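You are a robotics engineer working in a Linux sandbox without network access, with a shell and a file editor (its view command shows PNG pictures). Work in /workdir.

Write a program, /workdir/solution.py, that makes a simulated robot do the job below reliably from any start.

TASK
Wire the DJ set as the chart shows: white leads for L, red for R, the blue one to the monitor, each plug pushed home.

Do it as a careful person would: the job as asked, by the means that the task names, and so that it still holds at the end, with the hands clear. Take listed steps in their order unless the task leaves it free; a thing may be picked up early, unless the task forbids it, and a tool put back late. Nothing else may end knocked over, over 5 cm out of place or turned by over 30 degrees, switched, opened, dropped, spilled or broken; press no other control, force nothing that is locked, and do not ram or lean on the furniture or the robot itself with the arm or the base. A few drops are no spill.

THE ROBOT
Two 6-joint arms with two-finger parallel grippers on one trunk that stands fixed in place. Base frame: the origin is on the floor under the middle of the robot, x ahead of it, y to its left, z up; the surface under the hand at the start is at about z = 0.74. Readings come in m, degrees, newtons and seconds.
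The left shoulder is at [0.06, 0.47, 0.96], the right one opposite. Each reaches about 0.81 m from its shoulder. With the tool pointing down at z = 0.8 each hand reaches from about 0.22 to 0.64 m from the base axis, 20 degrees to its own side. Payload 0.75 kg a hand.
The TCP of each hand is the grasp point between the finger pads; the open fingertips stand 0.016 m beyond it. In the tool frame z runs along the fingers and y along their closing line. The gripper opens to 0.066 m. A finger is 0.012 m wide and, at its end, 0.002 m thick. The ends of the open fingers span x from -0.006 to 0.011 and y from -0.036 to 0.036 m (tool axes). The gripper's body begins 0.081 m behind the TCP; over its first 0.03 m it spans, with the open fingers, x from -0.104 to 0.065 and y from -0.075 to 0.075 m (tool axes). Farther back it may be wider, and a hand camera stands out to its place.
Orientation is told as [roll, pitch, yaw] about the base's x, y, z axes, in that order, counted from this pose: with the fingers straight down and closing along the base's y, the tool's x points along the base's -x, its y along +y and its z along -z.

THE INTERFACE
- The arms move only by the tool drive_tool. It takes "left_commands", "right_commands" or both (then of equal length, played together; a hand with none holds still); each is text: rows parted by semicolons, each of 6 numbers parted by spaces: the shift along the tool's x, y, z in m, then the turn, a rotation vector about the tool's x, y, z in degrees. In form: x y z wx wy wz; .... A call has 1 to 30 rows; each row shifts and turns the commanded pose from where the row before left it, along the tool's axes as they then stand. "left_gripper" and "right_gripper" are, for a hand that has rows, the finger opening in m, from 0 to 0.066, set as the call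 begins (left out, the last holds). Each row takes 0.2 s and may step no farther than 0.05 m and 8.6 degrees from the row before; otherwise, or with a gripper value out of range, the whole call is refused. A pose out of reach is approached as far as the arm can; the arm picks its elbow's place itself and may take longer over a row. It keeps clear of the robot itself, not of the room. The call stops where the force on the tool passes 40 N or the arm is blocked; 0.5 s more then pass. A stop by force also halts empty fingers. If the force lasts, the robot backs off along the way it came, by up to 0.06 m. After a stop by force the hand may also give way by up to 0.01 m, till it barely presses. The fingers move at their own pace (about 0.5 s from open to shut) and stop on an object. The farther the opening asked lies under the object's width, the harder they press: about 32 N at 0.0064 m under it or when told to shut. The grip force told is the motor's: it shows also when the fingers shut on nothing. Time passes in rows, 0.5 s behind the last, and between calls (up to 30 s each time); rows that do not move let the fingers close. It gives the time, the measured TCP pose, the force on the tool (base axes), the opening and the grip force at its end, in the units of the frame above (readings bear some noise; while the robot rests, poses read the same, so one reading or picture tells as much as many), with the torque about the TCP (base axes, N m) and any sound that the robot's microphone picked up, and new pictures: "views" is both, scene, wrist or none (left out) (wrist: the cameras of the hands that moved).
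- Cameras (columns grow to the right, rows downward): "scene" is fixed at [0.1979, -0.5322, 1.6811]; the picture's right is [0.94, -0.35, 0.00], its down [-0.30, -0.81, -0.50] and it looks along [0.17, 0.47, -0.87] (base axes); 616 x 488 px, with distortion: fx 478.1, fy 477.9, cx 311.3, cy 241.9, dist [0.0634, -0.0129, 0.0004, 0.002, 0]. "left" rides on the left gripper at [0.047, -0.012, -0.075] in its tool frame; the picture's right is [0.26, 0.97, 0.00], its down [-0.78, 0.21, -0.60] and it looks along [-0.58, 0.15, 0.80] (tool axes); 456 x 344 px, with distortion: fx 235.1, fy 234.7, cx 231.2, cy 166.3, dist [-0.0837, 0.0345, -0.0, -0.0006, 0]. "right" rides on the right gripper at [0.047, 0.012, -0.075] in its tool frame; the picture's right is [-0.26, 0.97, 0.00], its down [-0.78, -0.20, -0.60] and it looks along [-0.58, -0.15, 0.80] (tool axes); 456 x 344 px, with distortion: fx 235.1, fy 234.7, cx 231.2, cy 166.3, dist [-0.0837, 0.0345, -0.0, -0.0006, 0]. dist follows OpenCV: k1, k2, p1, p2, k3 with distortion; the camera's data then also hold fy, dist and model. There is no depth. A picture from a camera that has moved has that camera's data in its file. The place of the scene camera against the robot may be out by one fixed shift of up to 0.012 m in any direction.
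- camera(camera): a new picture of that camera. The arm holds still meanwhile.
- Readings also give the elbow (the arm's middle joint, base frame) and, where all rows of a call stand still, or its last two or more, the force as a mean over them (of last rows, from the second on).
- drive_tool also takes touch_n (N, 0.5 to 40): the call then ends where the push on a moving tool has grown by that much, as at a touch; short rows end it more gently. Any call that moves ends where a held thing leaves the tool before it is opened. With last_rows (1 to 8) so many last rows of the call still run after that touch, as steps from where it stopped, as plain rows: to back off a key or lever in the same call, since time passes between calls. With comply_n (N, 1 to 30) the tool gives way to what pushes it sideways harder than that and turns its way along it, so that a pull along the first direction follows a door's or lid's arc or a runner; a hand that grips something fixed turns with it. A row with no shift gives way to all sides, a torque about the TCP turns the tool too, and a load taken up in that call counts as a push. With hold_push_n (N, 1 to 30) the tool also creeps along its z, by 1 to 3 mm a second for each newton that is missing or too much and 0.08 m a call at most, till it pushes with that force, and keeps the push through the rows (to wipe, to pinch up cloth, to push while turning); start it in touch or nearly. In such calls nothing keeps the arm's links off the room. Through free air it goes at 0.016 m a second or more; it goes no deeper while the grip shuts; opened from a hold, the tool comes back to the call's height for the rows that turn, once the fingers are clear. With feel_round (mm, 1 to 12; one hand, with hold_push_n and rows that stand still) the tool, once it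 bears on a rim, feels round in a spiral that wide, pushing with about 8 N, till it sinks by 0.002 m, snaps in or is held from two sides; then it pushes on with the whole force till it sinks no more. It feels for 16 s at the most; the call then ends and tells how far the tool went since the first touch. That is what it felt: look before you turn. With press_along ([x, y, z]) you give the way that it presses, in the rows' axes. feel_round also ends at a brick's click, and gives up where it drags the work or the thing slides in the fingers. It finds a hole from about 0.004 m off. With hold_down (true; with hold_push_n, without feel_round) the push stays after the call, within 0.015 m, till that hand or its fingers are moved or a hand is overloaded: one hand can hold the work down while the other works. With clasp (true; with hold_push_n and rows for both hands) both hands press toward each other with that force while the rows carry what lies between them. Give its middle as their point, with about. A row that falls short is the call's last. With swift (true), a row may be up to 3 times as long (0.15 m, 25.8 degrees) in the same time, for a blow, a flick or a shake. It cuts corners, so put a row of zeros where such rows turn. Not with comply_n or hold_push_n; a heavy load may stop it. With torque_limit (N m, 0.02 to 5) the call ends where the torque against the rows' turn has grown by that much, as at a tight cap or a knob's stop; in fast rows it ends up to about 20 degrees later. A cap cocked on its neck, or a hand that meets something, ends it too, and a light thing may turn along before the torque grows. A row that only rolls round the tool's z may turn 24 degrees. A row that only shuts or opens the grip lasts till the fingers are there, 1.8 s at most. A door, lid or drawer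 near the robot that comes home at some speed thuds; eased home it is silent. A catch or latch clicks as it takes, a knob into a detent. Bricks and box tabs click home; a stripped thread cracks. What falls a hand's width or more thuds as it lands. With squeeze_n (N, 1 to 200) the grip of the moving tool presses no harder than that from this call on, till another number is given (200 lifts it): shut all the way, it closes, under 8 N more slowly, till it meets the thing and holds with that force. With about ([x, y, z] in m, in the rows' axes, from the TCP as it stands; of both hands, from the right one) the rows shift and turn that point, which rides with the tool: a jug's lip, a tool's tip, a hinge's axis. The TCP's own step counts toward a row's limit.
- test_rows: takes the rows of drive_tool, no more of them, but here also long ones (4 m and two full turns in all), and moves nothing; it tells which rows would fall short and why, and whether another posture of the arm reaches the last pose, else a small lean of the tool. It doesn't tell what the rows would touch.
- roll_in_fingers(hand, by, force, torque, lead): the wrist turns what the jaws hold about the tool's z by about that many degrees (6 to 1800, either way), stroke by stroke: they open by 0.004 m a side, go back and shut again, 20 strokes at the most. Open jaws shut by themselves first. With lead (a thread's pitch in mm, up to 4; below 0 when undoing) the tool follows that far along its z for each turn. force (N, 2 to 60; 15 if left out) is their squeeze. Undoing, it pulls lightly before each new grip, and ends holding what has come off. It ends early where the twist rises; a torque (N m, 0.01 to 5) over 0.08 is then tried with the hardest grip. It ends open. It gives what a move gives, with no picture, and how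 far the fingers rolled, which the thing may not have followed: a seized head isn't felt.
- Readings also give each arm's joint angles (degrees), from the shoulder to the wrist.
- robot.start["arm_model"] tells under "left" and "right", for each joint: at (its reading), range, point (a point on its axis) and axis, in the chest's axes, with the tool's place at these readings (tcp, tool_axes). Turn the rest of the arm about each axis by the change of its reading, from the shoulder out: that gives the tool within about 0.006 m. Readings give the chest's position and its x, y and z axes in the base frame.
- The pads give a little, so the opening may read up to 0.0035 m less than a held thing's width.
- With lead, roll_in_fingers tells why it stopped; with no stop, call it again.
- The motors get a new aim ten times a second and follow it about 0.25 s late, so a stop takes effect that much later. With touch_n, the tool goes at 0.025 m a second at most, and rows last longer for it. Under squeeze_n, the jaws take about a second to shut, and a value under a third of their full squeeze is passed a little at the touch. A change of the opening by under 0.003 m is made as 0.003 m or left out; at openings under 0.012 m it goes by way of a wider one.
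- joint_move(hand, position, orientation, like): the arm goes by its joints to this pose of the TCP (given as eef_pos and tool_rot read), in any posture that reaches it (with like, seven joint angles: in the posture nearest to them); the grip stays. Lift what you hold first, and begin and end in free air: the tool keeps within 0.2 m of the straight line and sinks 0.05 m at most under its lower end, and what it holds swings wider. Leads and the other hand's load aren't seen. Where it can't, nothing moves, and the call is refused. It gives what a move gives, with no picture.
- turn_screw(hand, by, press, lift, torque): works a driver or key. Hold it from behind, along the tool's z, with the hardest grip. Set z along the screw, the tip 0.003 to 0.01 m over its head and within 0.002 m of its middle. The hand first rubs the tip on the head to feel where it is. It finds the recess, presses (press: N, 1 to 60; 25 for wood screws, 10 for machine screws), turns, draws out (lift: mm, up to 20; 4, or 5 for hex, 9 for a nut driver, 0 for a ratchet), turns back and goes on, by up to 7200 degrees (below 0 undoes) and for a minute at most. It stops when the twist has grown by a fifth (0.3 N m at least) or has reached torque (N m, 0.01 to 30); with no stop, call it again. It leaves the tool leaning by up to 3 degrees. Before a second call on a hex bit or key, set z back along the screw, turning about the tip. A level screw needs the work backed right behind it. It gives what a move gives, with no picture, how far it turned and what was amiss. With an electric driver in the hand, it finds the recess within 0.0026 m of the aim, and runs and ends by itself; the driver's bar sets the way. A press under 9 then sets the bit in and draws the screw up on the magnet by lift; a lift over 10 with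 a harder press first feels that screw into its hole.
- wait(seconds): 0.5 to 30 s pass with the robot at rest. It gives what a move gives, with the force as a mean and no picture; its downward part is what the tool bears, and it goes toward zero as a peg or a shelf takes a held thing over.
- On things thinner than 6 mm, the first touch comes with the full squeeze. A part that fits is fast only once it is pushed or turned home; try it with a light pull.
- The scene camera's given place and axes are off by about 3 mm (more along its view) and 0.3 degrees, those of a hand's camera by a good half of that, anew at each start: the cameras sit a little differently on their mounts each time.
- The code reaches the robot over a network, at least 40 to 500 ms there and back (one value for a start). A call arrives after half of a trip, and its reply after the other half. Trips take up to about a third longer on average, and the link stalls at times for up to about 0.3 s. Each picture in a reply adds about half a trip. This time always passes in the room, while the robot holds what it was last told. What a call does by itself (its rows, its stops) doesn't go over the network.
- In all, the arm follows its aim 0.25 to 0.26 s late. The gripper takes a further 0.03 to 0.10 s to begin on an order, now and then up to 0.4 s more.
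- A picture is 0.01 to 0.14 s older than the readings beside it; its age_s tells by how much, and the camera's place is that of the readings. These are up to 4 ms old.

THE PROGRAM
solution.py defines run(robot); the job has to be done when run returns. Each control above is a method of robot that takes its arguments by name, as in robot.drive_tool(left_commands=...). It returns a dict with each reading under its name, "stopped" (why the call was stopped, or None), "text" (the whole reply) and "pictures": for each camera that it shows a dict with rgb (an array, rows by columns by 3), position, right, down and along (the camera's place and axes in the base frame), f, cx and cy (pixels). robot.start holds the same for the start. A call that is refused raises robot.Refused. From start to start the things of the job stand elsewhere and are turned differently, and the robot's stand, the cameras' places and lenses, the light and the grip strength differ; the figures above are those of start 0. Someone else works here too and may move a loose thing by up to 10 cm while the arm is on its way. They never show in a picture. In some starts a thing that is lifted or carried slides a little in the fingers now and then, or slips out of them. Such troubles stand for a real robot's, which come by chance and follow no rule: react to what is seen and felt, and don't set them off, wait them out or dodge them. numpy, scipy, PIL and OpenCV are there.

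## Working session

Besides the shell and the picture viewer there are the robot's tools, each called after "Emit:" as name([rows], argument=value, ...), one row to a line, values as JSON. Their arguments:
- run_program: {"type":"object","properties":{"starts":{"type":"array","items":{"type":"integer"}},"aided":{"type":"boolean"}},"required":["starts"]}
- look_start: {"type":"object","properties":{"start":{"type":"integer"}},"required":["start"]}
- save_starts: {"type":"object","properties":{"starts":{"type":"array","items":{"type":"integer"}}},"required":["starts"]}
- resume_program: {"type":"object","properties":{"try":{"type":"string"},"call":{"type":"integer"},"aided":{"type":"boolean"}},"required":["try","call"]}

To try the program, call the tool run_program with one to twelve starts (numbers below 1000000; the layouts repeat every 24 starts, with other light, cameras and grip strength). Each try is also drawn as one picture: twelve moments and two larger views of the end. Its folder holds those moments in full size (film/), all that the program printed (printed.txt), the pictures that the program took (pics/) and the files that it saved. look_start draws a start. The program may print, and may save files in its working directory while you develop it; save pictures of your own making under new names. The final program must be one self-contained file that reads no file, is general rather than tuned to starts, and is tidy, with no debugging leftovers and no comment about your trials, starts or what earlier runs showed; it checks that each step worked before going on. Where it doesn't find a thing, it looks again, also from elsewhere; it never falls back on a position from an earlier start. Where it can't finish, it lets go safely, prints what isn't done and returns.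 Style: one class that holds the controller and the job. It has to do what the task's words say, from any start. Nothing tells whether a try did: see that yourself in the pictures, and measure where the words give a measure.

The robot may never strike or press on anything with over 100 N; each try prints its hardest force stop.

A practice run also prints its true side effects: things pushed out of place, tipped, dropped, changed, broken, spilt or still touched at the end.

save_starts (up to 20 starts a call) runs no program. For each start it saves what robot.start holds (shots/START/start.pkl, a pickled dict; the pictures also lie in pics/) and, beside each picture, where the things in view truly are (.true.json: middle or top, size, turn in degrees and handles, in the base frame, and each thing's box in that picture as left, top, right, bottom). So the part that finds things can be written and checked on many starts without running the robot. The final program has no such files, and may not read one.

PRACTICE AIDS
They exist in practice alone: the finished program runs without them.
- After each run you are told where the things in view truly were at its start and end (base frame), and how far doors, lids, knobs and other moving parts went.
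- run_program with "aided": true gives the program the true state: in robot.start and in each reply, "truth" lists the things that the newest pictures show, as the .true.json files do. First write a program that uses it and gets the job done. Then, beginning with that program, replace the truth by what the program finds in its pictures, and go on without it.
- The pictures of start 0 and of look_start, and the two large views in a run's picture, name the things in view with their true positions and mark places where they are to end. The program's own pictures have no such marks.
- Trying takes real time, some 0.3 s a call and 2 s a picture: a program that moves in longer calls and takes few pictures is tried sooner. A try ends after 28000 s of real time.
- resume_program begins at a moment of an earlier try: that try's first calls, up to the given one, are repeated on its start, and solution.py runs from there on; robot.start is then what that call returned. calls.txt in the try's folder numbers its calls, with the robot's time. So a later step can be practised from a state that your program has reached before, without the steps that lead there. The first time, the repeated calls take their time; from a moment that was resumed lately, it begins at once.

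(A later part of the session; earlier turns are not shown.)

```bash
cd /workdir; wc -l src/*.py; cat src/00_head.py src/10_motion.py
```

```text
  156 src/00_head.py
  192 src/10_motion.py
   86 src/15_space.py
  280 src/20_vision.py
  111 src/30_calib.py
   67 src/40_track.py
  144 src/50_pick.py
  127 src/60_insert.py
  132 src/70_job.py
 1295 total
"""Wire a DJ set: seven leads, fourteen plugs, two arms.

The hand cameras find the sockets and the plugs and calibrate the arms on them.  Each lead is
taken by one plug and drawn along, which shows its other plug and brings that within reach.
Each plug is measured in the fingers, lined up with its socket and pushed until it snaps home.
Lengths are in m, forces in N, angles in radians unless a name says degrees.
"""
import itertools
from types import SimpleNamespace as Record

import cv2
import numpy as np
from scipy.linalg import block_diag
from scipy.optimize import linear_sum_assignment
from scipy.spatial import ConvexHull
from scipy.spatial.transform import Rotation

SIDES = ("left", "right")
OUTWARD = {"left": 1, "right": -1}
OTHER = {"left": "right", "right": "left"}
COLOURS = ("white", "red", "blue")
BRIGHT, SEEN = 3, 4  # Picture layers after those of the three colours.
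X, Y, Z = np.eye(3)
DEG = np.pi / 180
FINGERS_DOWN = np.diag([-1.0, 1.0, -1.0])

TABLE, TABLE_HALF = 0.74, 0.65
PLATFORM_EDGE, PLATFORM_TOP = 0.185, 0.837  # The plate that carries the arms.
SOCKET_HEIGHT = 0.785
RING_INNER, RING_OUTER = 0.0086, 0.013
# Places along the row count from the mixer's middle to the left; loose devices may stand askew.
DEVICES = {name: Record(along=along, half=half, top=top, loose=loose) for name, along, half, top, loose in (
    ("monitor", 0.388, 0.055, 0.915, True),
    ("deck A", 0.245, 0.075, 0.826, False),
    ("mixer", 0.0, 0.16, 0.826, False),
    ("deck B", -0.245, 0.075, 0.826, False),
    ("amp", -0.3955, 0.065, 0.826, True))}
SOCKETS = {name: Record(colour=colour, device=device, along=along) for name, colour, device, along in (
    ("MONITOR IN", "blue", "monitor", 0.388),
    ("DECK A OUT L", "white", "deck A", 0.2675),
    ("DECK A OUT R", "red", "deck A", 0.2225),
    ("CH 1 L", "white", "mixer", 0.135),
    ("CH 1 R", "red", "mixer", 0.09),
    ("BOOTH", "blue", "mixer", 0.045),
    ("MAIN L", "white", "mixer", 0.0),
    ("MAIN R", "red", "mixer", -0.045),
    ("CH 2 L", "white", "mixer", -0.09),
    ("CH 2 R", "red", "mixer", -0.135),
    ("DECK B OUT L", "white", "deck B", -0.2225),
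    ("DECK B OUT R", "red", "deck B", -0.2675),
    ("AMP IN L", "white", "amp", -0.373),
    ("AMP IN R", "red", "amp", -0.418))}
# The chart: each lead's outer socket and its socket on the mixer.
CHART = (("DECK A OUT L", "CH 1 L"), ("DECK A OUT R", "CH 1 R"),
         ("DECK B OUT L", "CH 2 L"), ("DECK B OUT R", "CH 2 R"),
         ("AMP IN L", "MAIN L"), ("AMP IN R", "MAIN R"), ("MONITOR IN", "BOOTH"))
MATE = {**dict(CHART), **{inner: outer for outer, inner in CHART}}

# A plug along its axis, from the middle of its coloured body toward the tip.
CONE_END, BODY_HALF, PIN_TIP = -0.0275, 0.018, 0.046
BODY_RADIUS, PIN_RADIUS = 0.0066, 0.0031
HOME = BODY_HALF - PIN_TIP  # The gap between tip and face when the plug is home.
LEAD_LENGTH = 0.565  # Between the bodies of a taut lead.
GRIP_AT = -0.005

# Corners of the finger at positive y, from its pad's plane, and the pad's middle, in tool axes.
FINGER = np.array([[10, 0, 17], [10, 3, 17], [-1, 0, 16], [-1, 3, 16], [21, 7, -36], [20, 23, -34],
                   [27, 12, -55], [27, 24, -55], [-32, 2, -55], [-32, 24, -55],
                   [8, 2, -62], [18, 10, -70], [18, 24, -70], [-36, 2, -78], [-36, 24, -78]]) / 1000
PAD = np.array([0.0045, 0.0, 0.011])
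# Corners at positive y of the hand's rail, bracket, camera and wrist, in mm.
HAND_PARTS = (
    [(x, y, z) for x, y in ((-24, 76), (24, 76), (-38, 40), (34, 40)) for z in (-81, -112)],
    [(-104, 24, -95), (-62, 24, -112), (-72, 24, -140), (-114, 24, -123)],
    [(x, 25, z) for x in (36, 65) for z in (-66, -97)],
    [(x, 35, z) for x in (-35, 35) for z in (-112, -230)])

# Joints from the shoulder out: stiffness (N m / rad), play from friction, sag, limits.
STIFFNESS = np.array([2.1, 4.5, 5.7, 2.0, 3.4, 2.0]) / DEG
PLAY = np.array([0.17, 1.0, 0.55, 0.3, 0.35, 0.2]) * DEG
SAG = np.array([0.0, -0.4, -0.2, 0.0, 0.0, 0.0]) * DEG
LOWEST = np.array([-110, -90, 34, -130, 10, -172]) * DEG
HIGHEST = np.array([110, 69, 170, 130, 125, 172]) * DEG

# Poses of the left hand for looking (x, y, z, heading and tilt in degrees); the right one mirrors them.
CALIBRATION_TOUR = ((0.33, 0.12, 0.92, 0, 20), (0.36, 0.17, 0.9, 40, 20), (0.35, 0.25, 0.92, -70, 15),
                    (0.33, 0.28, 0.92, 0, 15), (0.33, 0.44, 0.95, 0, 5), (0.33, 0.33, 0.92, 80, 15))
SURVEYS = (((0.23, 0.42, 1.0, 0, -18), (0.23, 0.26, 1.0, 0, -18), (0.23, 0.1, 1.0, 0, -18)),
           ((0.33, 0.5, 0.98, 0, -22), (0.33, 0.34, 0.98, 0, -22), (0.33, 0.18, 0.98, 0, -22),
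            (0.3, 0.04, 0.98, -20, -15)),
           ((0.33, 0.45, 0.96, -80, -10), (0.35, 0.3, 0.94, -80, -5), (0.33, 0.15, 0.94, -80, 0),
            (0.3, 0.12, 0.94, 70, -5)))


def unit(v):
    return v / np.linalg.norm(v, axis=-1, keepdims=True)


def norm(v):
    return np.linalg.norm(v, axis=-1)


def turn(vector):
    """The rotation matrix of a rotation vector."""
    return cv2.Rodrigues(np.asarray(vector, float))[0]


def turn_of(matrix):
    """The rotation vector of a rotation matrix."""
    return Rotation.from_matrix(matrix).as_rotvec()


def level(heading):
    """The level unit vector with this heading."""
    return np.array([np.cos(heading), np.sin(heading), 0.0])


def heading_of(v):
    return np.arctan2(v[1], v[0])


def attitude(heading, tilt, roll=0.0):
    """Tool axes over a level plug: fingers tilted toward its tip, then rolled round it."""
    return turn(Z * heading) @ turn(X * roll) @ turn(-Y * tilt) @ FINGERS_DOWN


def lattice(xs, ys, zs):
    return np.stack(np.meshgrid(xs, ys, zs, indexing="ij"), -1)


def wireframe(corners):
    """Points along the edges of the convex hull of these corners."""
    edges = {pair for face in ConvexHull(corners).simplices for pair in itertools.combinations(sorted(face), 2)}
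    return np.vstack([np.linspace(corners[a], corners[b], int(norm(corners[a] - corners[b]) / 0.008) + 2)
                      for a, b in sorted(edges)])


class Wiring:
    """The controller of both arms and the job."""

    def __init__(self, robot):
        self.robot = robot
        self.reply = robot.start
        self.arms = {side: self.build_arm(side) for side in SIDES}
        for side in SIDES:
            self.arms[side].command = self.joints(side)
        self.finger_shape = wireframe(FINGER)
        self.hand_shape = np.vstack([wireframe(np.vstack([part, np.multiply(part, [1, -1, 1])]) / 1000)
                                     for part in HAND_PARTS])
        self.devices = {}
        self.state = dict.fromkeys(SOCKETS, "empty")  # Then "in", at last "home".
        self.plugs = [Record(colour=socket.colour, centre=None, axis=None, seen=False, socket=None, failures=0)
                      for socket in SOCKETS.values()]
        self.overview = []
        self.snapped = False

    # ---- Kinematics ----

    def build_arm(self, side):
        model = self.robot.start["arm_model"][side]
        used = [0, 1, 3, 4, 5, 6]
        chest = np.array(self.robot.start["chest position"])
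        q = np.radians(model["at"])[used]
        points, axes = np.array(model["point"])[used] + chest, np.array(model["axis"])[used]
        shoulder, elbow, wrist = points[1], points[2], points[4]
        tool = Rotation.from_matrix(np.array(model["tool_axes"]).T).as_matrix()
        signs = np.sign([axes[0, 2], 1, 1, axes[3] @ (wrist - elbow), 1, axes[5] @ tool[:, 2]])
        frames = self.frames(q * signs)
        picture = self.robot.start["pictures"][side]
        place, rotation = self.read_pose(side)
        camera = rotation.T @ np.column_stack([picture[k] for k in ("right", "down", "along")])
        return Record(
            signs=signs, shoulder=shoulder, upper=frames[1].T @ (elbow - shoulder),
            fore=norm(wrist - elbow), hand=tool.T @ (model["tcp"] + chest - wrist),
            flange=frames[5].T @ tool,
            mount=(rotation.T @ (picture["position"] - place), Rotation.from_matrix(camera).as_matrix()),
            offset=np.zeros(6), mount_shift=np.zeros(3), mount_turn=np.zeros(3),
            sag=SAG.copy(), play=PLAY.copy(), command=None, opening=0.066, held=None)

    @staticmethod
    def frames(a):
        """The axes of the links for the signed joint angles a."""
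        steps = (Z * a[0], Y * a[1], Y * (a[2] - np.pi / 2), X * a[3], Y * a[4], X * a[5])
        return list(itertools.accumulate(map(turn, steps), np.matmul))

    def forward(self, side, q, jacobian=False):
        arm = self.arms[side]
        f = self.frames(q * arm.signs)
        elbow = arm.shoulder + f[1] @ arm.upper
        wrist = elbow + f[2][:, 0] * arm.fore
        rotation = f[5] @ arm.flange
        place = wrist + rotation @ arm.hand
        if not jacobian:
            return place, rotation
        axes = np.array([m[:, k] for m, k in zip(f, (2, 1, 1, 0, 1, 0))]) * arm.signs[:, None]
        pivots = np.array([arm.shoulder, arm.shoulder, elbow, wrist, wrist, wrist])
        return np.vstack([np.cross(axes, place - pivots).T, axes.T])

    def inverse(self, side, place, rotation, near=None):
        """Joint angles for a pose, in the posture nearest to near; short of it if out of reach."""
        arm = self.arms[side]
        reach = place - rotation @ arm.hand - arm.shoulder
        upper, span = norm(arm.upper), norm(reach)
        bend = np.arccos(np.clip((span**2 - upper**2 - arm.fore**2) / (2 * upper * arm.fore), -1, 1))
        lean = (np.arctan2(norm(reach[:2]), reach[2])
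                - np.arctan2(arm.fore * np.sin(bend), upper + arm.fore * np.cos(bend)))
        kink = np.arctan2(arm.upper[0], arm.upper[2])
        base = [heading_of(reach), lean - kink, bend + kink]
        m = self.frames(base + [0, 0, 0])[2].T @ rotation @ arm.flange.T
        wrist = np.array([np.arctan2(m[1, 0], -m[2, 0]), np.arccos(np.clip(m[0, 0], -1, 1)),
                          np.arctan2(m[0, 1], m[0, 2])])
        q = np.r_[base, wrist] * arm.signs
        if near is None:
            return q
        flipped = q * [1, 1, 1, 1, -1, 1] + [0, 0, 0, np.pi, 0, np.pi]
        options = [near + (o - near + np.pi) % (2 * np.pi) - np.pi for o in (q, flipped)]
        return min(options, key=lambda o: norm(o - near))

    def read_pose(self, side):
        rotation = Rotation.from_euler("xyz", self.reply[side + "_tool_rot"], degrees=True).as_matrix()
        return np.array(self.reply[side + "_eef_pos"]), rotation @ FINGERS_DOWN

    def joints(self, side):
        near = np.radians(self.reply[side + "_joint angles"])[[0, 1, 3, 4, 5, 6]]
        return self.inverse(side, *self.read_pose(side), near)

    def pose(self, side):
        """The calibrated pose of the tool."""
        return self.forward(side, self.joints(side) + self.arms[side].offset)

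    def solve(self, side, place, rotation):
        """The joint readings at which the tool truly has this pose."""
        return self.inverse(side, np.asarray(place, float), rotation) - self.arms[side].offset

    def margin(self, side, place, rotation):
        """How far the joints stay from their limits and singular postures, in degrees."""
        q = self.solve(side, place, rotation)
        return np.minimum(q - LOWEST, HIGHEST - q).min() / DEG

    # ---- Motion ----

    def route(self, side, goals, step):
        """Joint readings along straight lines of the tool through the goal poses."""
        offset = self.arms[side].offset
        q, path = self.joints(side), []
        for place, rotation in goals:
            goal, begin = self.solve(side, place, rotation), q
            start, end = self.forward(side, begin + offset)[0], self.forward(side, goal + offset)[0]
            count = int(max(norm(end - start) / step, np.abs(goal - begin).max() / (7 * DEG))) + 1
            for share in np.arange(1, count + 1) / count:
                q = begin + (goal - begin) * share
                for _ in range(3):
                    miss = start + (end - start) * share - self.forward(side, q + offset)[0]
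                    lever = self.forward(side, q + offset, True)[:3, :3]
                    q = q + np.r_[np.linalg.solve(lever.T @ lever + 1e-4 * np.eye(3), lever.T @ miss), 0, 0, 0]
                path.append(q)
        return path

    def lead_ahead(self, side, path):
        """Commands that make the soft joints follow a path, and each joint's last direction."""
        arm = self.arms[side]
        before = self.joints(side)
        lead = np.clip((arm.command - before - arm.sag) / arm.play, -1, 1)
        commands, run = [], np.zeros(6)
        for q in path:
            change = q - before
            run = np.where(run * change > 0, run + change, change)
            lead = np.clip(lead + change / (0.03 * DEG), -1, 1)
            commands.append(q + arm.sag + arm.play * lead)
            before = q
        return commands, run

    def rows(self, side, commands):
        """The commands as (row text, command) pairs, each within the limits of a row."""
        rows, last = [], self.arms[side].command
        place, rotation = self.forward(side, last)
        waiting = list(commands)
        while waiting:
            new_place, new_rotation = self.forward(side, waiting[0])
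            shift, twist = rotation.T @ (new_place - place), turn_of(rotation.T @ new_rotation) / DEG
            if norm(shift) > 0.049 or norm(twist) > 8.4:
                waiting.insert(0, (last + waiting[0]) / 2)
                continue
            last, place, rotation = waiting.pop(0), new_place, new_rotation
            rows.append((" ".join(f"{v:.6f}" for v in (*shift, *twist)), last))
        return rows

    def send(self, commands, opening=None, look=False, **options):
        """Play joint commands on one or both arms; True if nothing stopped them."""
        rows = {side: self.rows(side, c) for side, c in commands.items()}
        count = max(map(len, rows.values()))
        for side, own in rows.items():
            own += [("0 0 0 0 0 0", own[-1][1])] * (count - len(own))
            if opening is not None:
                self.arms[side].opening = options[side + "_gripper"] = opening
        for first in range(0, count, 30):
            parts = {side: own[first:first + 30] for side, own in rows.items()}
            texts = {side + "_commands": ";".join(text for text, _ in part) for side, part in parts.items()}
            if look and first + 30 >= count:
                options["views"] = "wrist"
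            self.reply = self.robot.drive_tool(**texts, **options)
            self.snapped |= "snap" in str(self.reply.get("heard"))
            rebased = "measured one" in self.reply["text"]
            for side, part in parts.items():
                self.arms[side].command = self.joints(side) if rebased else part[-1][1]
            if self.reply["stopped"]:
                return False
        return True

    def move(self, goals, step=0.04, **options):
        """Move one or both tools through poses in free air, learning the joints' sag and play."""
        plans = {side: self.lead_ahead(side, self.route(side, poses, step)) for side, poses in goals.items()}
        arrived = self.send({side: plan[0] + plan[0][-1:] for side, plan in plans.items()}, **options)
        for side, (_, run) in plans.items():
            self.check_grip(side)
            if not arrived:
                raise RuntimeError(self.reply["stopped"])
            arm = self.arms[side]
            sense = np.sign(run) * (np.abs(run) > 0.25 * DEG)
            surprise = arm.command - self.joints(side) - arm.sag - arm.play * sense
            surprise = np.clip(surprise, -0.6 * DEG, 0.6 * DEG) * np.abs(sense)
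            arm.sag += 0.5 * surprise
            arm.play = np.clip(arm.play + 0.2 * surprise * sense, 0.3 * PLAY, 2.5 * PLAY)

    def feel(self, side, poses, step, **options):
        """Move a tool through poses where it may touch something; True if nothing stopped it."""
        commands, _ = self.lead_ahead(side, self.route(side, poses, step))
        arrived = self.send({side: commands + commands[-1:]}, **options)
        self.check_grip(side)
        return arrived

    def grip(self, side, opening, **options):
        self.send({side: [self.arms[side].command] * 3}, opening, **options)

    def check_grip(self, side):
        if self.arms[side].held and self.reply[side + "_opening"] < 0.004:
            raise RuntimeError("a plug slipped out of the %s hand" % side)

    def anchor(self, side):
        """Command the present pose outright, since rows only add to what was commanded before."""
        arm = self.arms[side]
        place, rotation = self.forward(side, arm.command)
        angles = Rotation.from_matrix(rotation @ FINGERS_DOWN).as_euler("xyz", degrees=True)
        self.reply = self.robot.joint_move(hand=side, position=place.tolist(), orientation=angles.tolist(),
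                                           like=self.reply[side + "_joint angles"])
        if "measured one" in self.reply["text"]:
            arm.command = self.joints(side)
```

```bash
cd /workdir; cat src/15_space.py src/20_vision.py
```

```text
    # ---- Free space ----

    def socket(self, name):
        """The middle of a socket's mouth and the direction into it."""
        socket = SOCKETS[name]
        device = self.devices[socket.device]
        across = level(device.heading + np.pi / 2)
        return device.centre + across * (socket.along - DEVICES[socket.device].along), level(device.heading)

    def obstacles(self):
        """Boxes as origin, heading, low corner and high corner, with heights from the floor."""
        mixer = self.devices["mixer"].centre
        boxes = [(X * PLATFORM_EDGE, 0.0, (-1, -1, PLATFORM_TOP - 0.04), (0, 1, PLATFORM_TOP)),
                 (mixer, 0.0, (-1, TABLE_HALF, 0), (1, 1, 2)),
                 (mixer, 0.0, (0.04, -0.33, 0), (0.2, 0.33, 0.85))]
        for name, device in self.devices.items():
            half, top = DEVICES[name].half, DEVICES[name].top
            boxes.append((device.centre, device.heading, (0, -half, 0), (0.16, half, top)))
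        for name in SOCKETS:
            if self.state[name] != "empty":
                mouth, inward = self.socket(name)
                boxes.append((mouth, heading_of(inward), (-0.05, -BODY_RADIUS, mouth[2] - BODY_RADIUS),
                              (0, BODY_RADIUS, mouth[2] + BODY_RADIUS)))
        return [(origin * [1, 1, 0], turn(Z * heading), np.array(low), np.array(high))
                for origin, heading, low, high in boxes]

    def clearance(self, place, rotation, opening, boxes, load=()):
        """How near the hand and the points of its load come to the boxes, or its body to the table."""
        finger = self.finger_shape + Y * opening / 2
        points = place + np.vstack([self.hand_shape, finger, finger * [1, -1, 1], *load]) @ rotation.T
        nearest = min(points[:len(self.hand_shape), 2].min() - TABLE, 0.03)
        for origin, axes, low, high in boxes:
            middle = (place - origin) @ axes
            if norm(middle - np.clip(middle, low, high)) < 0.2:
                local = (points - origin) @ axes
                beyond = np.maximum(low - local, local - high)
                nearest = min(nearest, (norm(np.maximum(beyond, 0)) + np.minimum(beyond.max(axis=1), 0)).min())
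        return nearest

    def easiest(self, side, options, opening):
        """Of options with a cost and poses, the one that leaves joints and hand most room.

        Its ease is at most 1, and below 0 if it can't be done.
        """
        boxes, best = self.obstacles(), None

        def ease(option, room):
            return room - 2 if room < 0.33 else max(min(room, 1) - option.cost, 0.01 * room)

        for option in options:
            option.room = min(self.margin(side, *pose) for pose in option.poses) / 15
        for option in sorted(options, key=lambda o: -ease(o, o.room)):
            if best and ease(option, option.room) <= best.ease:
                break
            gap = min(self.clearance(*pose, opening, boxes) for pose in option.poses)
            option.side, option.ease = side, ease(option, min(option.room, gap / 0.011))
            if not best or option.ease > best.ease:
                best = option
        return best

    def way(self, side, place, rotation):
        """Poses that lead to this one by way of the lowest height at which nothing is near."""
        arm, boxes, start = self.arms[side], self.obstacles(), self.pose(side)
        load = [arm.held.centre + np.outer(np.linspace(CONE_END, PIN_TIP, 8), arm.held.axis)] if arm.held else []
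        opening = 2 * BODY_RADIUS if arm.held else max(arm.opening, 0.04)
        needed = min(self.clearance(*pose, opening, boxes, load) for pose in (start, (place, rotation)))
        for height in np.arange(0.815, 1.02, 0.025):
            poses = [(np.r_[p[:2], height], r) for p, r in (start, (place, rotation)) if p[2] < height]
            poses.append((place, rotation))
            if all(self.clearance(*self.forward(side, q + arm.offset), opening, boxes, load)
                   >= min(0.018, needed - 0.002) for q in self.route(side, poses, 0.025)):
                break
        return poses

    @staticmethod
    def station(side, x, y, z, heading, tilt):
        return np.array([x, y * OUTWARD[side], z]), attitude(heading * DEG * OUTWARD[side], tilt * DEG)

    def travel(self, side, place, rotation, **options):
        """Bring a tool to a pose round all obstacles, with the other arm out of the way."""
        other = OTHER[side]
        rest = self.station(other, *SURVEYS[0][0])
        if norm(self.pose(other)[0] - rest[0]) > 0.03:
            self.move({other: self.way(other, *rest)})
        self.move({side: self.way(side, place, rotation)}, 0.028 if self.arms[side].held else 0.04, **options)

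    # ---- Pictures ----

    def view(self, side):
        """The newest picture of a hand camera, as layers: three colours, brightness, visibility."""
        arm, picture = self.arms[side], self.reply["pictures"][side]
        axes = Rotation.from_matrix(np.column_stack([picture[k] for k in ("right", "down", "along")]))
        rotation = axes.as_matrix() @ arm.mount[1].T
        q = self.inverse(side, picture["position"] - rotation @ arm.mount[0], rotation, self.joints(side))
        view = Record(side=side, q=q, dist=picture["dist"], focal=np.array([picture["f"], picture["fy"]]),
                      middle=np.array([picture["cx"], picture["cy"]]))
        self.place_camera(view)
        rgb = picture["rgb"].astype(np.float32)
        lit = rgb[::4, ::4].reshape(-1, 3)
        lit = lit[lit[:, 1] >= np.percentile(lit[:, 1], 60)] + 1
        red, green, blue = cv2.split(rgb / np.median(lit / lit[:, 1:2], axis=0))
        view.layers = np.dstack([np.minimum(np.minimum(red, green), blue), red - np.maximum(green, blue),
                                 blue - red, np.maximum(np.maximum(red, green), blue), np.ones_like(red)])
        place, rotation = view.tool
        for sense in (1, -1):
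            self.hide(view, place + (FINGER + Y * self.reply[side + "_opening"] / 2) * [1, sense, 1] @ rotation.T)
        return view

    def hide(self, view, corners):
        """Mark what lies behind the hull of these corners as not seen."""
        seen = np.ascontiguousarray(view.layers[..., SEEN])
        cv2.fillConvexPoly(seen, cv2.convexHull(self.project(view, corners).astype(np.int32)), 0)
        view.layers[..., SEEN] = seen

    def place_camera(self, view):
        arm = self.arms[view.side]
        place, rotation = view.tool = self.forward(view.side, view.q + arm.offset)
        view.place = place + rotation @ (arm.mount[0] + arm.mount_shift)
        view.axes = rotation @ turn(arm.mount_turn) @ arm.mount[1]

    @staticmethod
    def project(view, points):
        local = (points - view.place).astype(np.float32) @ view.axes.astype(np.float32)
        depth = np.maximum(local[..., 2], 1e-3)
        x, y = np.clip(local[..., 0] / depth, -4, 4), np.clip(local[..., 1] / depth, -4, 4)
        k1, k2, p1, p2 = view.dist[:4]
        square = np.minimum(x * x + y * y, 2.5)
        gain = 1 + square * (k1 + square * k2) + 2 * (p1 * y + p2 * x)
        return np.stack([(x * gain + p2 * square) * view.focal[0] + view.middle[0],
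                         (y * gain + p1 * square) * view.focal[1] + view.middle[1]], -1).astype(np.float32)

    def sample(self, view, points):
        """The layers where these points appear; all zero outside the picture."""
        pixels = self.project(view, points).reshape(-1, 2)
        count = len(pixels)
        pixels = np.pad(pixels, ((0, 256 - count % 256), (0, 0))).reshape(-1, 256, 2)
        values = cv2.remap(view.layers, pixels, None, cv2.INTER_LINEAR).reshape(-1, 5)
        return values[:count].reshape(points.shape[:-1] + (5,))

    def fit_edges(self, views, outline, start, prior, spans):
        """Fit a model's outline to the edges in pictures; its parameters and the share of edges met.

        outline(parameters, eye) gives points, their tangents, the directions in which their layer
        falls, their layers and whether the fall may also be a rise.  prior gives scaled residuals.
        """
        x, steps = np.array(start, float), np.linspace(-1, 1, 25)
        for span in spans:
            planes, weights, visible = [], [], []
            for view in views:
                points, tangents, falls, layers, either = outline(x, view.place)
                across = unit(np.cross(tangents, points - view.place))
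                across *= np.sign(np.sum(across * falls, axis=1))[:, None]
                pixel = norm(points - view.place) / view.focal[0]
                reach = np.maximum(span, 2.5 * pixel)
                probes = points[:, None] + (across * reach[:, None])[:, None] * steps[:, None]
                gap = (across * 0.8 * pixel[:, None])[:, None]
                inner, outer = self.sample(view, probes - gap), self.sample(view, probes + gap)
                index = np.arange(len(points))
                fall = (inner - outer)[index, :, layers]
                fall = np.where(either[:, None], np.abs(fall), fall)
                fall /= (inner + outer)[:, :, BRIGHT].mean(axis=1, keepdims=True) / 2 + 15
                clear = np.minimum(inner, outer)[..., SEEN] > 0.99
                fall *= clear
                best = np.clip(np.argmax(fall * (1 - 0.5 * steps**2), axis=1), 1, len(steps) - 2)
                around = np.abs(steps - steps[best, None]) * reach[:, None] < 1.3 * pixel[:, None]
                peak = np.maximum(fall - 0.6 * fall[index, best, None], 0) * around + 1e-9 * around
                found = points + across * (reach * (peak @ steps) / peak.sum(axis=1))[:, None]
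                planes.append(unit(np.cross(tangents, found - view.place)))
                visible.append(clear[:, len(steps) // 2])
                weights.append(np.clip((fall[index, best] - 0.03) / 0.15, 0, 1) * visible[-1])
            weights, visible = np.concatenate(weights), np.concatenate(visible)

            def misses(p):
                return np.concatenate([np.sum(plane * unit(outline(p, view.place)[0] - view.place), axis=1)
                                       * view.focal[0] for view, plane in zip(views, planes)])

            miss, bias = misses(x), prior(x)
            nudges = np.eye(len(x)) * 1e-5
            slope = np.array([misses(x + n) - miss for n in nudges]).T / 1e-5
            pull = np.array([prior(x + n) - bias for n in nudges]).T / 1e-5
            change = np.zeros(len(x))
            for scale in (4.0, 2.0, 1.0, 0.7, 0.7):
                trust = weights / (1 + ((miss + slope @ change) / scale)**2)**2
                change = -np.linalg.solve((slope.T * trust) @ slope + pull.T @ pull,
                                          (slope.T * trust) @ miss + pull.T @ bias)
            x += change
        met = (np.abs(miss + slope @ change) < 1.0) & (weights > 0.3)
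        return x, met.sum() / max(visible.sum(), 0.5 * len(visible))

    # ---- Sockets in pictures ----

    def ring_contrast(self, view, centres, heading=0.0):
        """For each colour, how clearly a socket's ring stands round each of these centres."""
        angles = np.arange(12) * 30 * DEG
        spokes = np.outer(np.cos(angles), level(heading + np.pi / 2)) + np.outer(np.sin(angles), Z)
        inner, ring, outer = (self.sample(view, centres[:, None] + spokes * r) for r in (0.0063, 0.0108, 0.0156))
        contrast = (ring - np.maximum(inner, outer))[..., :3] / (ring[..., BRIGHT, None] + 15)
        seen = ring[..., SEEN] > 0.99
        contrast = np.sort(np.where(seen[..., None], contrast, 0.1), axis=1)
        return contrast[:, :8].mean(axis=1) * (seen.sum(axis=1) >= 7)[:, None]

    def fit_ring(self, views, colour, centre, heading, spread=(0.05, 10 * DEG)):
        """The centre and heading of a socket's ring and the share of its edges that were met."""
        angles = np.tile(np.arange(32) * np.pi / 16, 2)
        radii, senses = np.repeat([RING_INNER, RING_OUTER], 32), np.repeat([-1, 1], 32)

        def outline(p, _):
            across = level(p[3] + np.pi / 2)
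            spokes = np.outer(np.cos(angles), across) + np.outer(np.sin(angles), Z)
            return (p[:3] + spokes * radii[:, None], np.cross(level(p[3]), spokes), spokes * senses[:, None],
                    np.full(64, COLOURS.index(colour)), np.zeros(64, bool))

        start, scale = np.r_[centre, heading], np.repeat(spread, (3, 1))
        x, share = self.fit_edges(views, outline, start, lambda p: (p - start) / scale, (0.003, 0.002, 0.001))
        return Record(colour=colour, centre=x[:3], heading=x[3], share=share)

    def find_rings(self, view, grid, headings=(0.0,)):
        """All socket rings that a picture shows near the points of a grid."""
        grid = grid.reshape(-1, 3)
        grid = grid[(norm(grid - view.place) < 0.42) & (unit(grid - view.place)[:, 0] > 0.4)]
        top, hole = self.sample(view, grid + Z * 0.0108), self.sample(view, grid + Z * 0.0063)
        grid = grid[(top - hole)[:, :3].max(axis=1) > 0.1 * (top[:, BRIGHT] + 15)]
        contrast, rings = np.stack([self.ring_contrast(view, grid, h) for h in headings], axis=1), []
        while len(grid) and contrast.max() > 0.1:
            best, heading, colour = np.unravel_index(contrast.argmax(), contrast.shape)
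            ring = self.fit_ring([view], COLOURS[colour], grid[best], headings[heading])
            if ring.share > 0.6 and abs(ring.centre[2] - grid[best, 2]) < 0.03:
                rings.append(ring)
            contrast[norm(np.cross(grid - view.place, unit(grid[best] - view.place))) < 0.016] = 0
        return rings

    def locate(self, name, views):
        """Search these views for a socket and note where its device stands; False if it isn't seen."""
        socket, mouth, steps = SOCKETS[name], self.socket(name)[0], np.arange(-0.12, 0.12, 0.002)
        grid = mouth + lattice(steps, steps, [0.0]).reshape(-1, 3)
        for other, twin in SOCKETS.items():
            if other != name and twin.colour == socket.colour:
                grid = grid[norm(grid - mouth) < 0.9 * norm(grid - self.socket(other)[0])]
        found = [(view, ring) for view in views for ring in self.find_rings(view, grid, np.arange(-3, 4) * 13 * DEG)
                 if ring.colour == socket.colour and abs(ring.centre[2] - mouth[2]) < 0.008]
        if not found:
            return False
        best = max(found, key=lambda f: f[1].share - norm(f[1].centre - f[0].place) - 2 * norm(f[1].centre - mouth))[1]
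        agreeing = [view for view, ring in found if norm(ring.centre - best.centre) < 0.012]
        return self.refine(name, agreeing, best.centre, best.heading)

    def refine(self, name, views, mouth, heading):
        """Fit a socket's ring from this guess on and note where its device stands; False if it doesn't fit."""
        socket = SOCKETS[name]
        ring = self.fit_ring(views, socket.colour, mouth, heading, (0.01, 3 * DEG))
        if ring.share > 0.5:
            device = self.devices[socket.device]
            device.heading = ring.heading
            device.centre = device.centre + ring.centre - self.socket(name)[0]
        return ring.share > 0.5

    # ---- Plugs in pictures ----

    @staticmethod
    def plug_outline(centre, axis, eye, colour):
        """The outline of a plug for fit_edges."""
        side = unit(np.cross(axis, eye - centre))
        top = np.cross(side, axis)
        behind = np.sign((centre - eye) @ axis)
        tint, parts = COLOURS.index(colour), []
        body, cone, pin = np.linspace(-0.015, 0.015, 11), np.array([-0.026, -0.024, -0.022]), np.linspace(0.026, 0.041, 5)
        for sense in (side, -side):
            for along, radius, fall, layer, either in (
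                    (body, BODY_RADIUS, sense, tint, False),
                    (cone, 0.0028 + 0.16 * (cone - CONE_END), -sense, BRIGHT, False),
                    (pin, PIN_RADIUS, sense, BRIGHT, True)):
                parts.append((np.outer(along, axis) + np.outer(radius, sense), axis, fall, layer, either))
        neck = 0.0043 if (centre - axis * BODY_HALF - eye) @ axis > 0 else BODY_RADIUS - 0.0003
        for along, radius, degrees, fall, layer, either in (
                (BODY_HALF - 0.0003, behind * (BODY_RADIUS - 0.0003), (-40, -20, 0, 20, 40), axis, tint, False),
                (-BODY_HALF, neck, (-30, -15, 0, 15, 30), -axis, BRIGHT, False),
                (CONE_END, 0.0026, (-25, 0, 25), axis, BRIGHT, False)):
            angles = np.array(degrees) * DEG
            spokes = np.outer(np.cos(angles), top) + np.outer(np.sin(angles), side)
            tangents = side + np.outer(np.tan(angles), -top) * (np.sign(radius) * 0.8)
            parts.append((along * axis + radius * spokes, tangents, fall, layer, either))
        ball = (PIN_TIP - PIN_RADIUS) * axis
        ahead = unit(np.cross(eye - centre - ball, side))
        angles = np.array([-40, -20, 0, 20, 40]) * DEG
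        spokes = np.outer(np.cos(angles), ahead) + np.outer(np.sin(angles), side)
        parts.append((ball + PIN_RADIUS * spokes, np.cross(spokes, eye - centre - ball), spokes, BRIGHT, True))
        points, tangents, falls = (np.vstack([np.broadcast_to(part[k], part[0].shape) for part in parts])
                                   for k in range(3))
        counts = [len(part[0]) for part in parts]
        return (centre + points, tangents, falls, *(np.repeat([part[k] for part in parts], counts) for k in (3, 4)))

    def plug_likeness(self, view, colour, centres, axes):
        """How much the picture looks like a plug of this colour at each of these poses."""
        side = unit(np.cross(axes, view.place - centres))
        top = np.cross(side, axes)
        spots = np.array([(t, s, 0) for t in (-13, -7, 0, 7, 14) for s in (-4.4, 4.4)]
                         + [(t, s, 0) for t in (-13, -4, 4, 13) for s in (-9.3, 9.3)]
                         + [(-22, 0, 3), (-25, 0, 3), (24, 0, 0), (31, 0, 0), (38, 0, 0)]
                         + [(-32, s, 2) for s in (-1.5, 0, 1.5)]) / 1000
        values = self.sample(view, centres[:, None] + spots @ np.stack([axes, side, top], axis=1))
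        tint, bright, seen = values[..., COLOURS.index(colour)], values[..., BRIGHT], values[..., SEEN] > 0.99
        body = np.sort(tint[:, :10], axis=1)[:, 1:8].mean(axis=1)
        flank = np.sort(tint[:, 10:18], axis=1)[:, 2:7].mean(axis=1)
        glow = bright[:, :10].mean(axis=1) + 15
        pin = np.median(tint[:, 20:23], axis=1)
        stands_out = np.minimum(body - flank, body - pin) / glow
        dark_cone = 1 - (bright[:, 18:20].mean(axis=1) + 15) / glow
        cord = (tint[:, 23:].max(axis=1) - np.maximum(pin, tint[:, 18:20].mean(axis=1))) / glow * seen[:, 24]
        likeness = np.minimum(stands_out, 0.35) + 0.3 * stands_out + 0.6 * dark_cone + 0.4 * np.clip(cord, -0.3, 0.5)
        return likeness * (stands_out > 0.08) * seen[:, :10].all(axis=1) * seen[:, 18:21].all(axis=1)

    def fit_plug(self, view, colour, centre, axis, up=Z, spread=(0.02, 0.02, 0.003, 20 * DEG, 4 * DEG)):
        """The pose of a plug near the given one and the share of its edges that were met.

        The spread is that of its shifts along, across and up, of its turn and of its pitch.
        """
        across = unit(np.cross(up, axis))
        frame = np.array([axis, across, np.cross(axis, across)])

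        def pose(p):
            return centre + p[:3] @ frame, unit(axis + p[3:] @ frame[1:])

        x, share = self.fit_edges([view], lambda p, eye: self.plug_outline(*pose(p), eye, colour),
                                  np.zeros(5), lambda p: p / spread, (0.004, 0.002, 0.001))
        return Record(colour=colour, centre=pose(x)[0], axis=pose(x)[1], share=share, view=view)

    def table_map(self, view, grid):
        """How strongly each colour stands out on a grid of 1.5 mm over the table, and where that is known."""
        flat = self.sample(view, grid)
        known = (flat[..., SEEN] > 0.99) & (unit(view.place - grid)[..., 2] > 0.4)
        white = np.where(known, flat[..., 0], np.median(flat[..., 0][known]) if known.any() else 0).astype(np.float32)
        flat[..., 0] -= cv2.morphologyEx(cv2.GaussianBlur(white, (0, 0), 1.0), cv2.MORPH_OPEN, np.ones((17, 17)))
        return flat[..., :3] / (flat[..., BRIGHT, None] + 15) * known[..., None], known

    def find_plugs(self, view, colours=COLOURS):
        """All plugs that a picture shows lying on the table."""
        grid = lattice(np.arange(0.12, 0.62, 0.0015), view.place[1] + np.arange(-0.36, 0.36, 0.0015),
                       [TABLE + BODY_RADIUS])[:, :, 0]
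        tints, _ = self.table_map(view, grid)
        for name, device in self.devices.items():
            local = (grid - device.centre) @ turn(Z * device.heading)
            tints[(local[..., 0] > -0.004) & (np.abs(local[..., 1]) < DEVICES[name].half + 0.01)] = 0
        headings, shifts = (g.ravel() for g in np.meshgrid(np.arange(0, 360, 10) * DEG, np.arange(-6, 7) * 0.0025))
        axes, plugs = np.column_stack([np.cos(headings), np.sin(headings), 0 * headings]), []
        for colour in colours:
            thick = cv2.erode(tints[..., COLOURS.index(colour)], cv2.getStructuringElement(cv2.MORPH_ELLIPSE, (7, 7)))
            thick = cv2.GaussianBlur(thick, (0, 0), 1.2)
            for _ in range(30):
                cell = np.unravel_index(thick.argmax(), thick.shape)
                if thick[cell] < (0.08 if colour == "white" else 0.18):
                    break
                thick[norm(grid - grid[cell]) < 0.009] = 0
                centres = grid[cell] + axes * shifts[:, None]
                likeness = self.plug_likeness(view, colour, centres, axes)
                best = likeness.argmax()
                if likeness[best] < 0.45:
                    continue
                plug = self.fit_plug(view, colour, centres[best], axes[best])
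                plug.likeness = self.plug_likeness(view, colour, plug.centre[None], plug.axis[None])[0]
                if plug.share > 0.45 and plug.likeness > 0.45 and not any(
                        norm(plug.centre - p.centre) < 0.01 for p in plugs):
                    plugs.append(plug)
                    offset = grid - plug.centre
                    thick[(np.abs(offset @ plug.axis) < 0.022) & (norm(np.cross(offset, plug.axis)) < 0.007)] = 0
        return plugs
```

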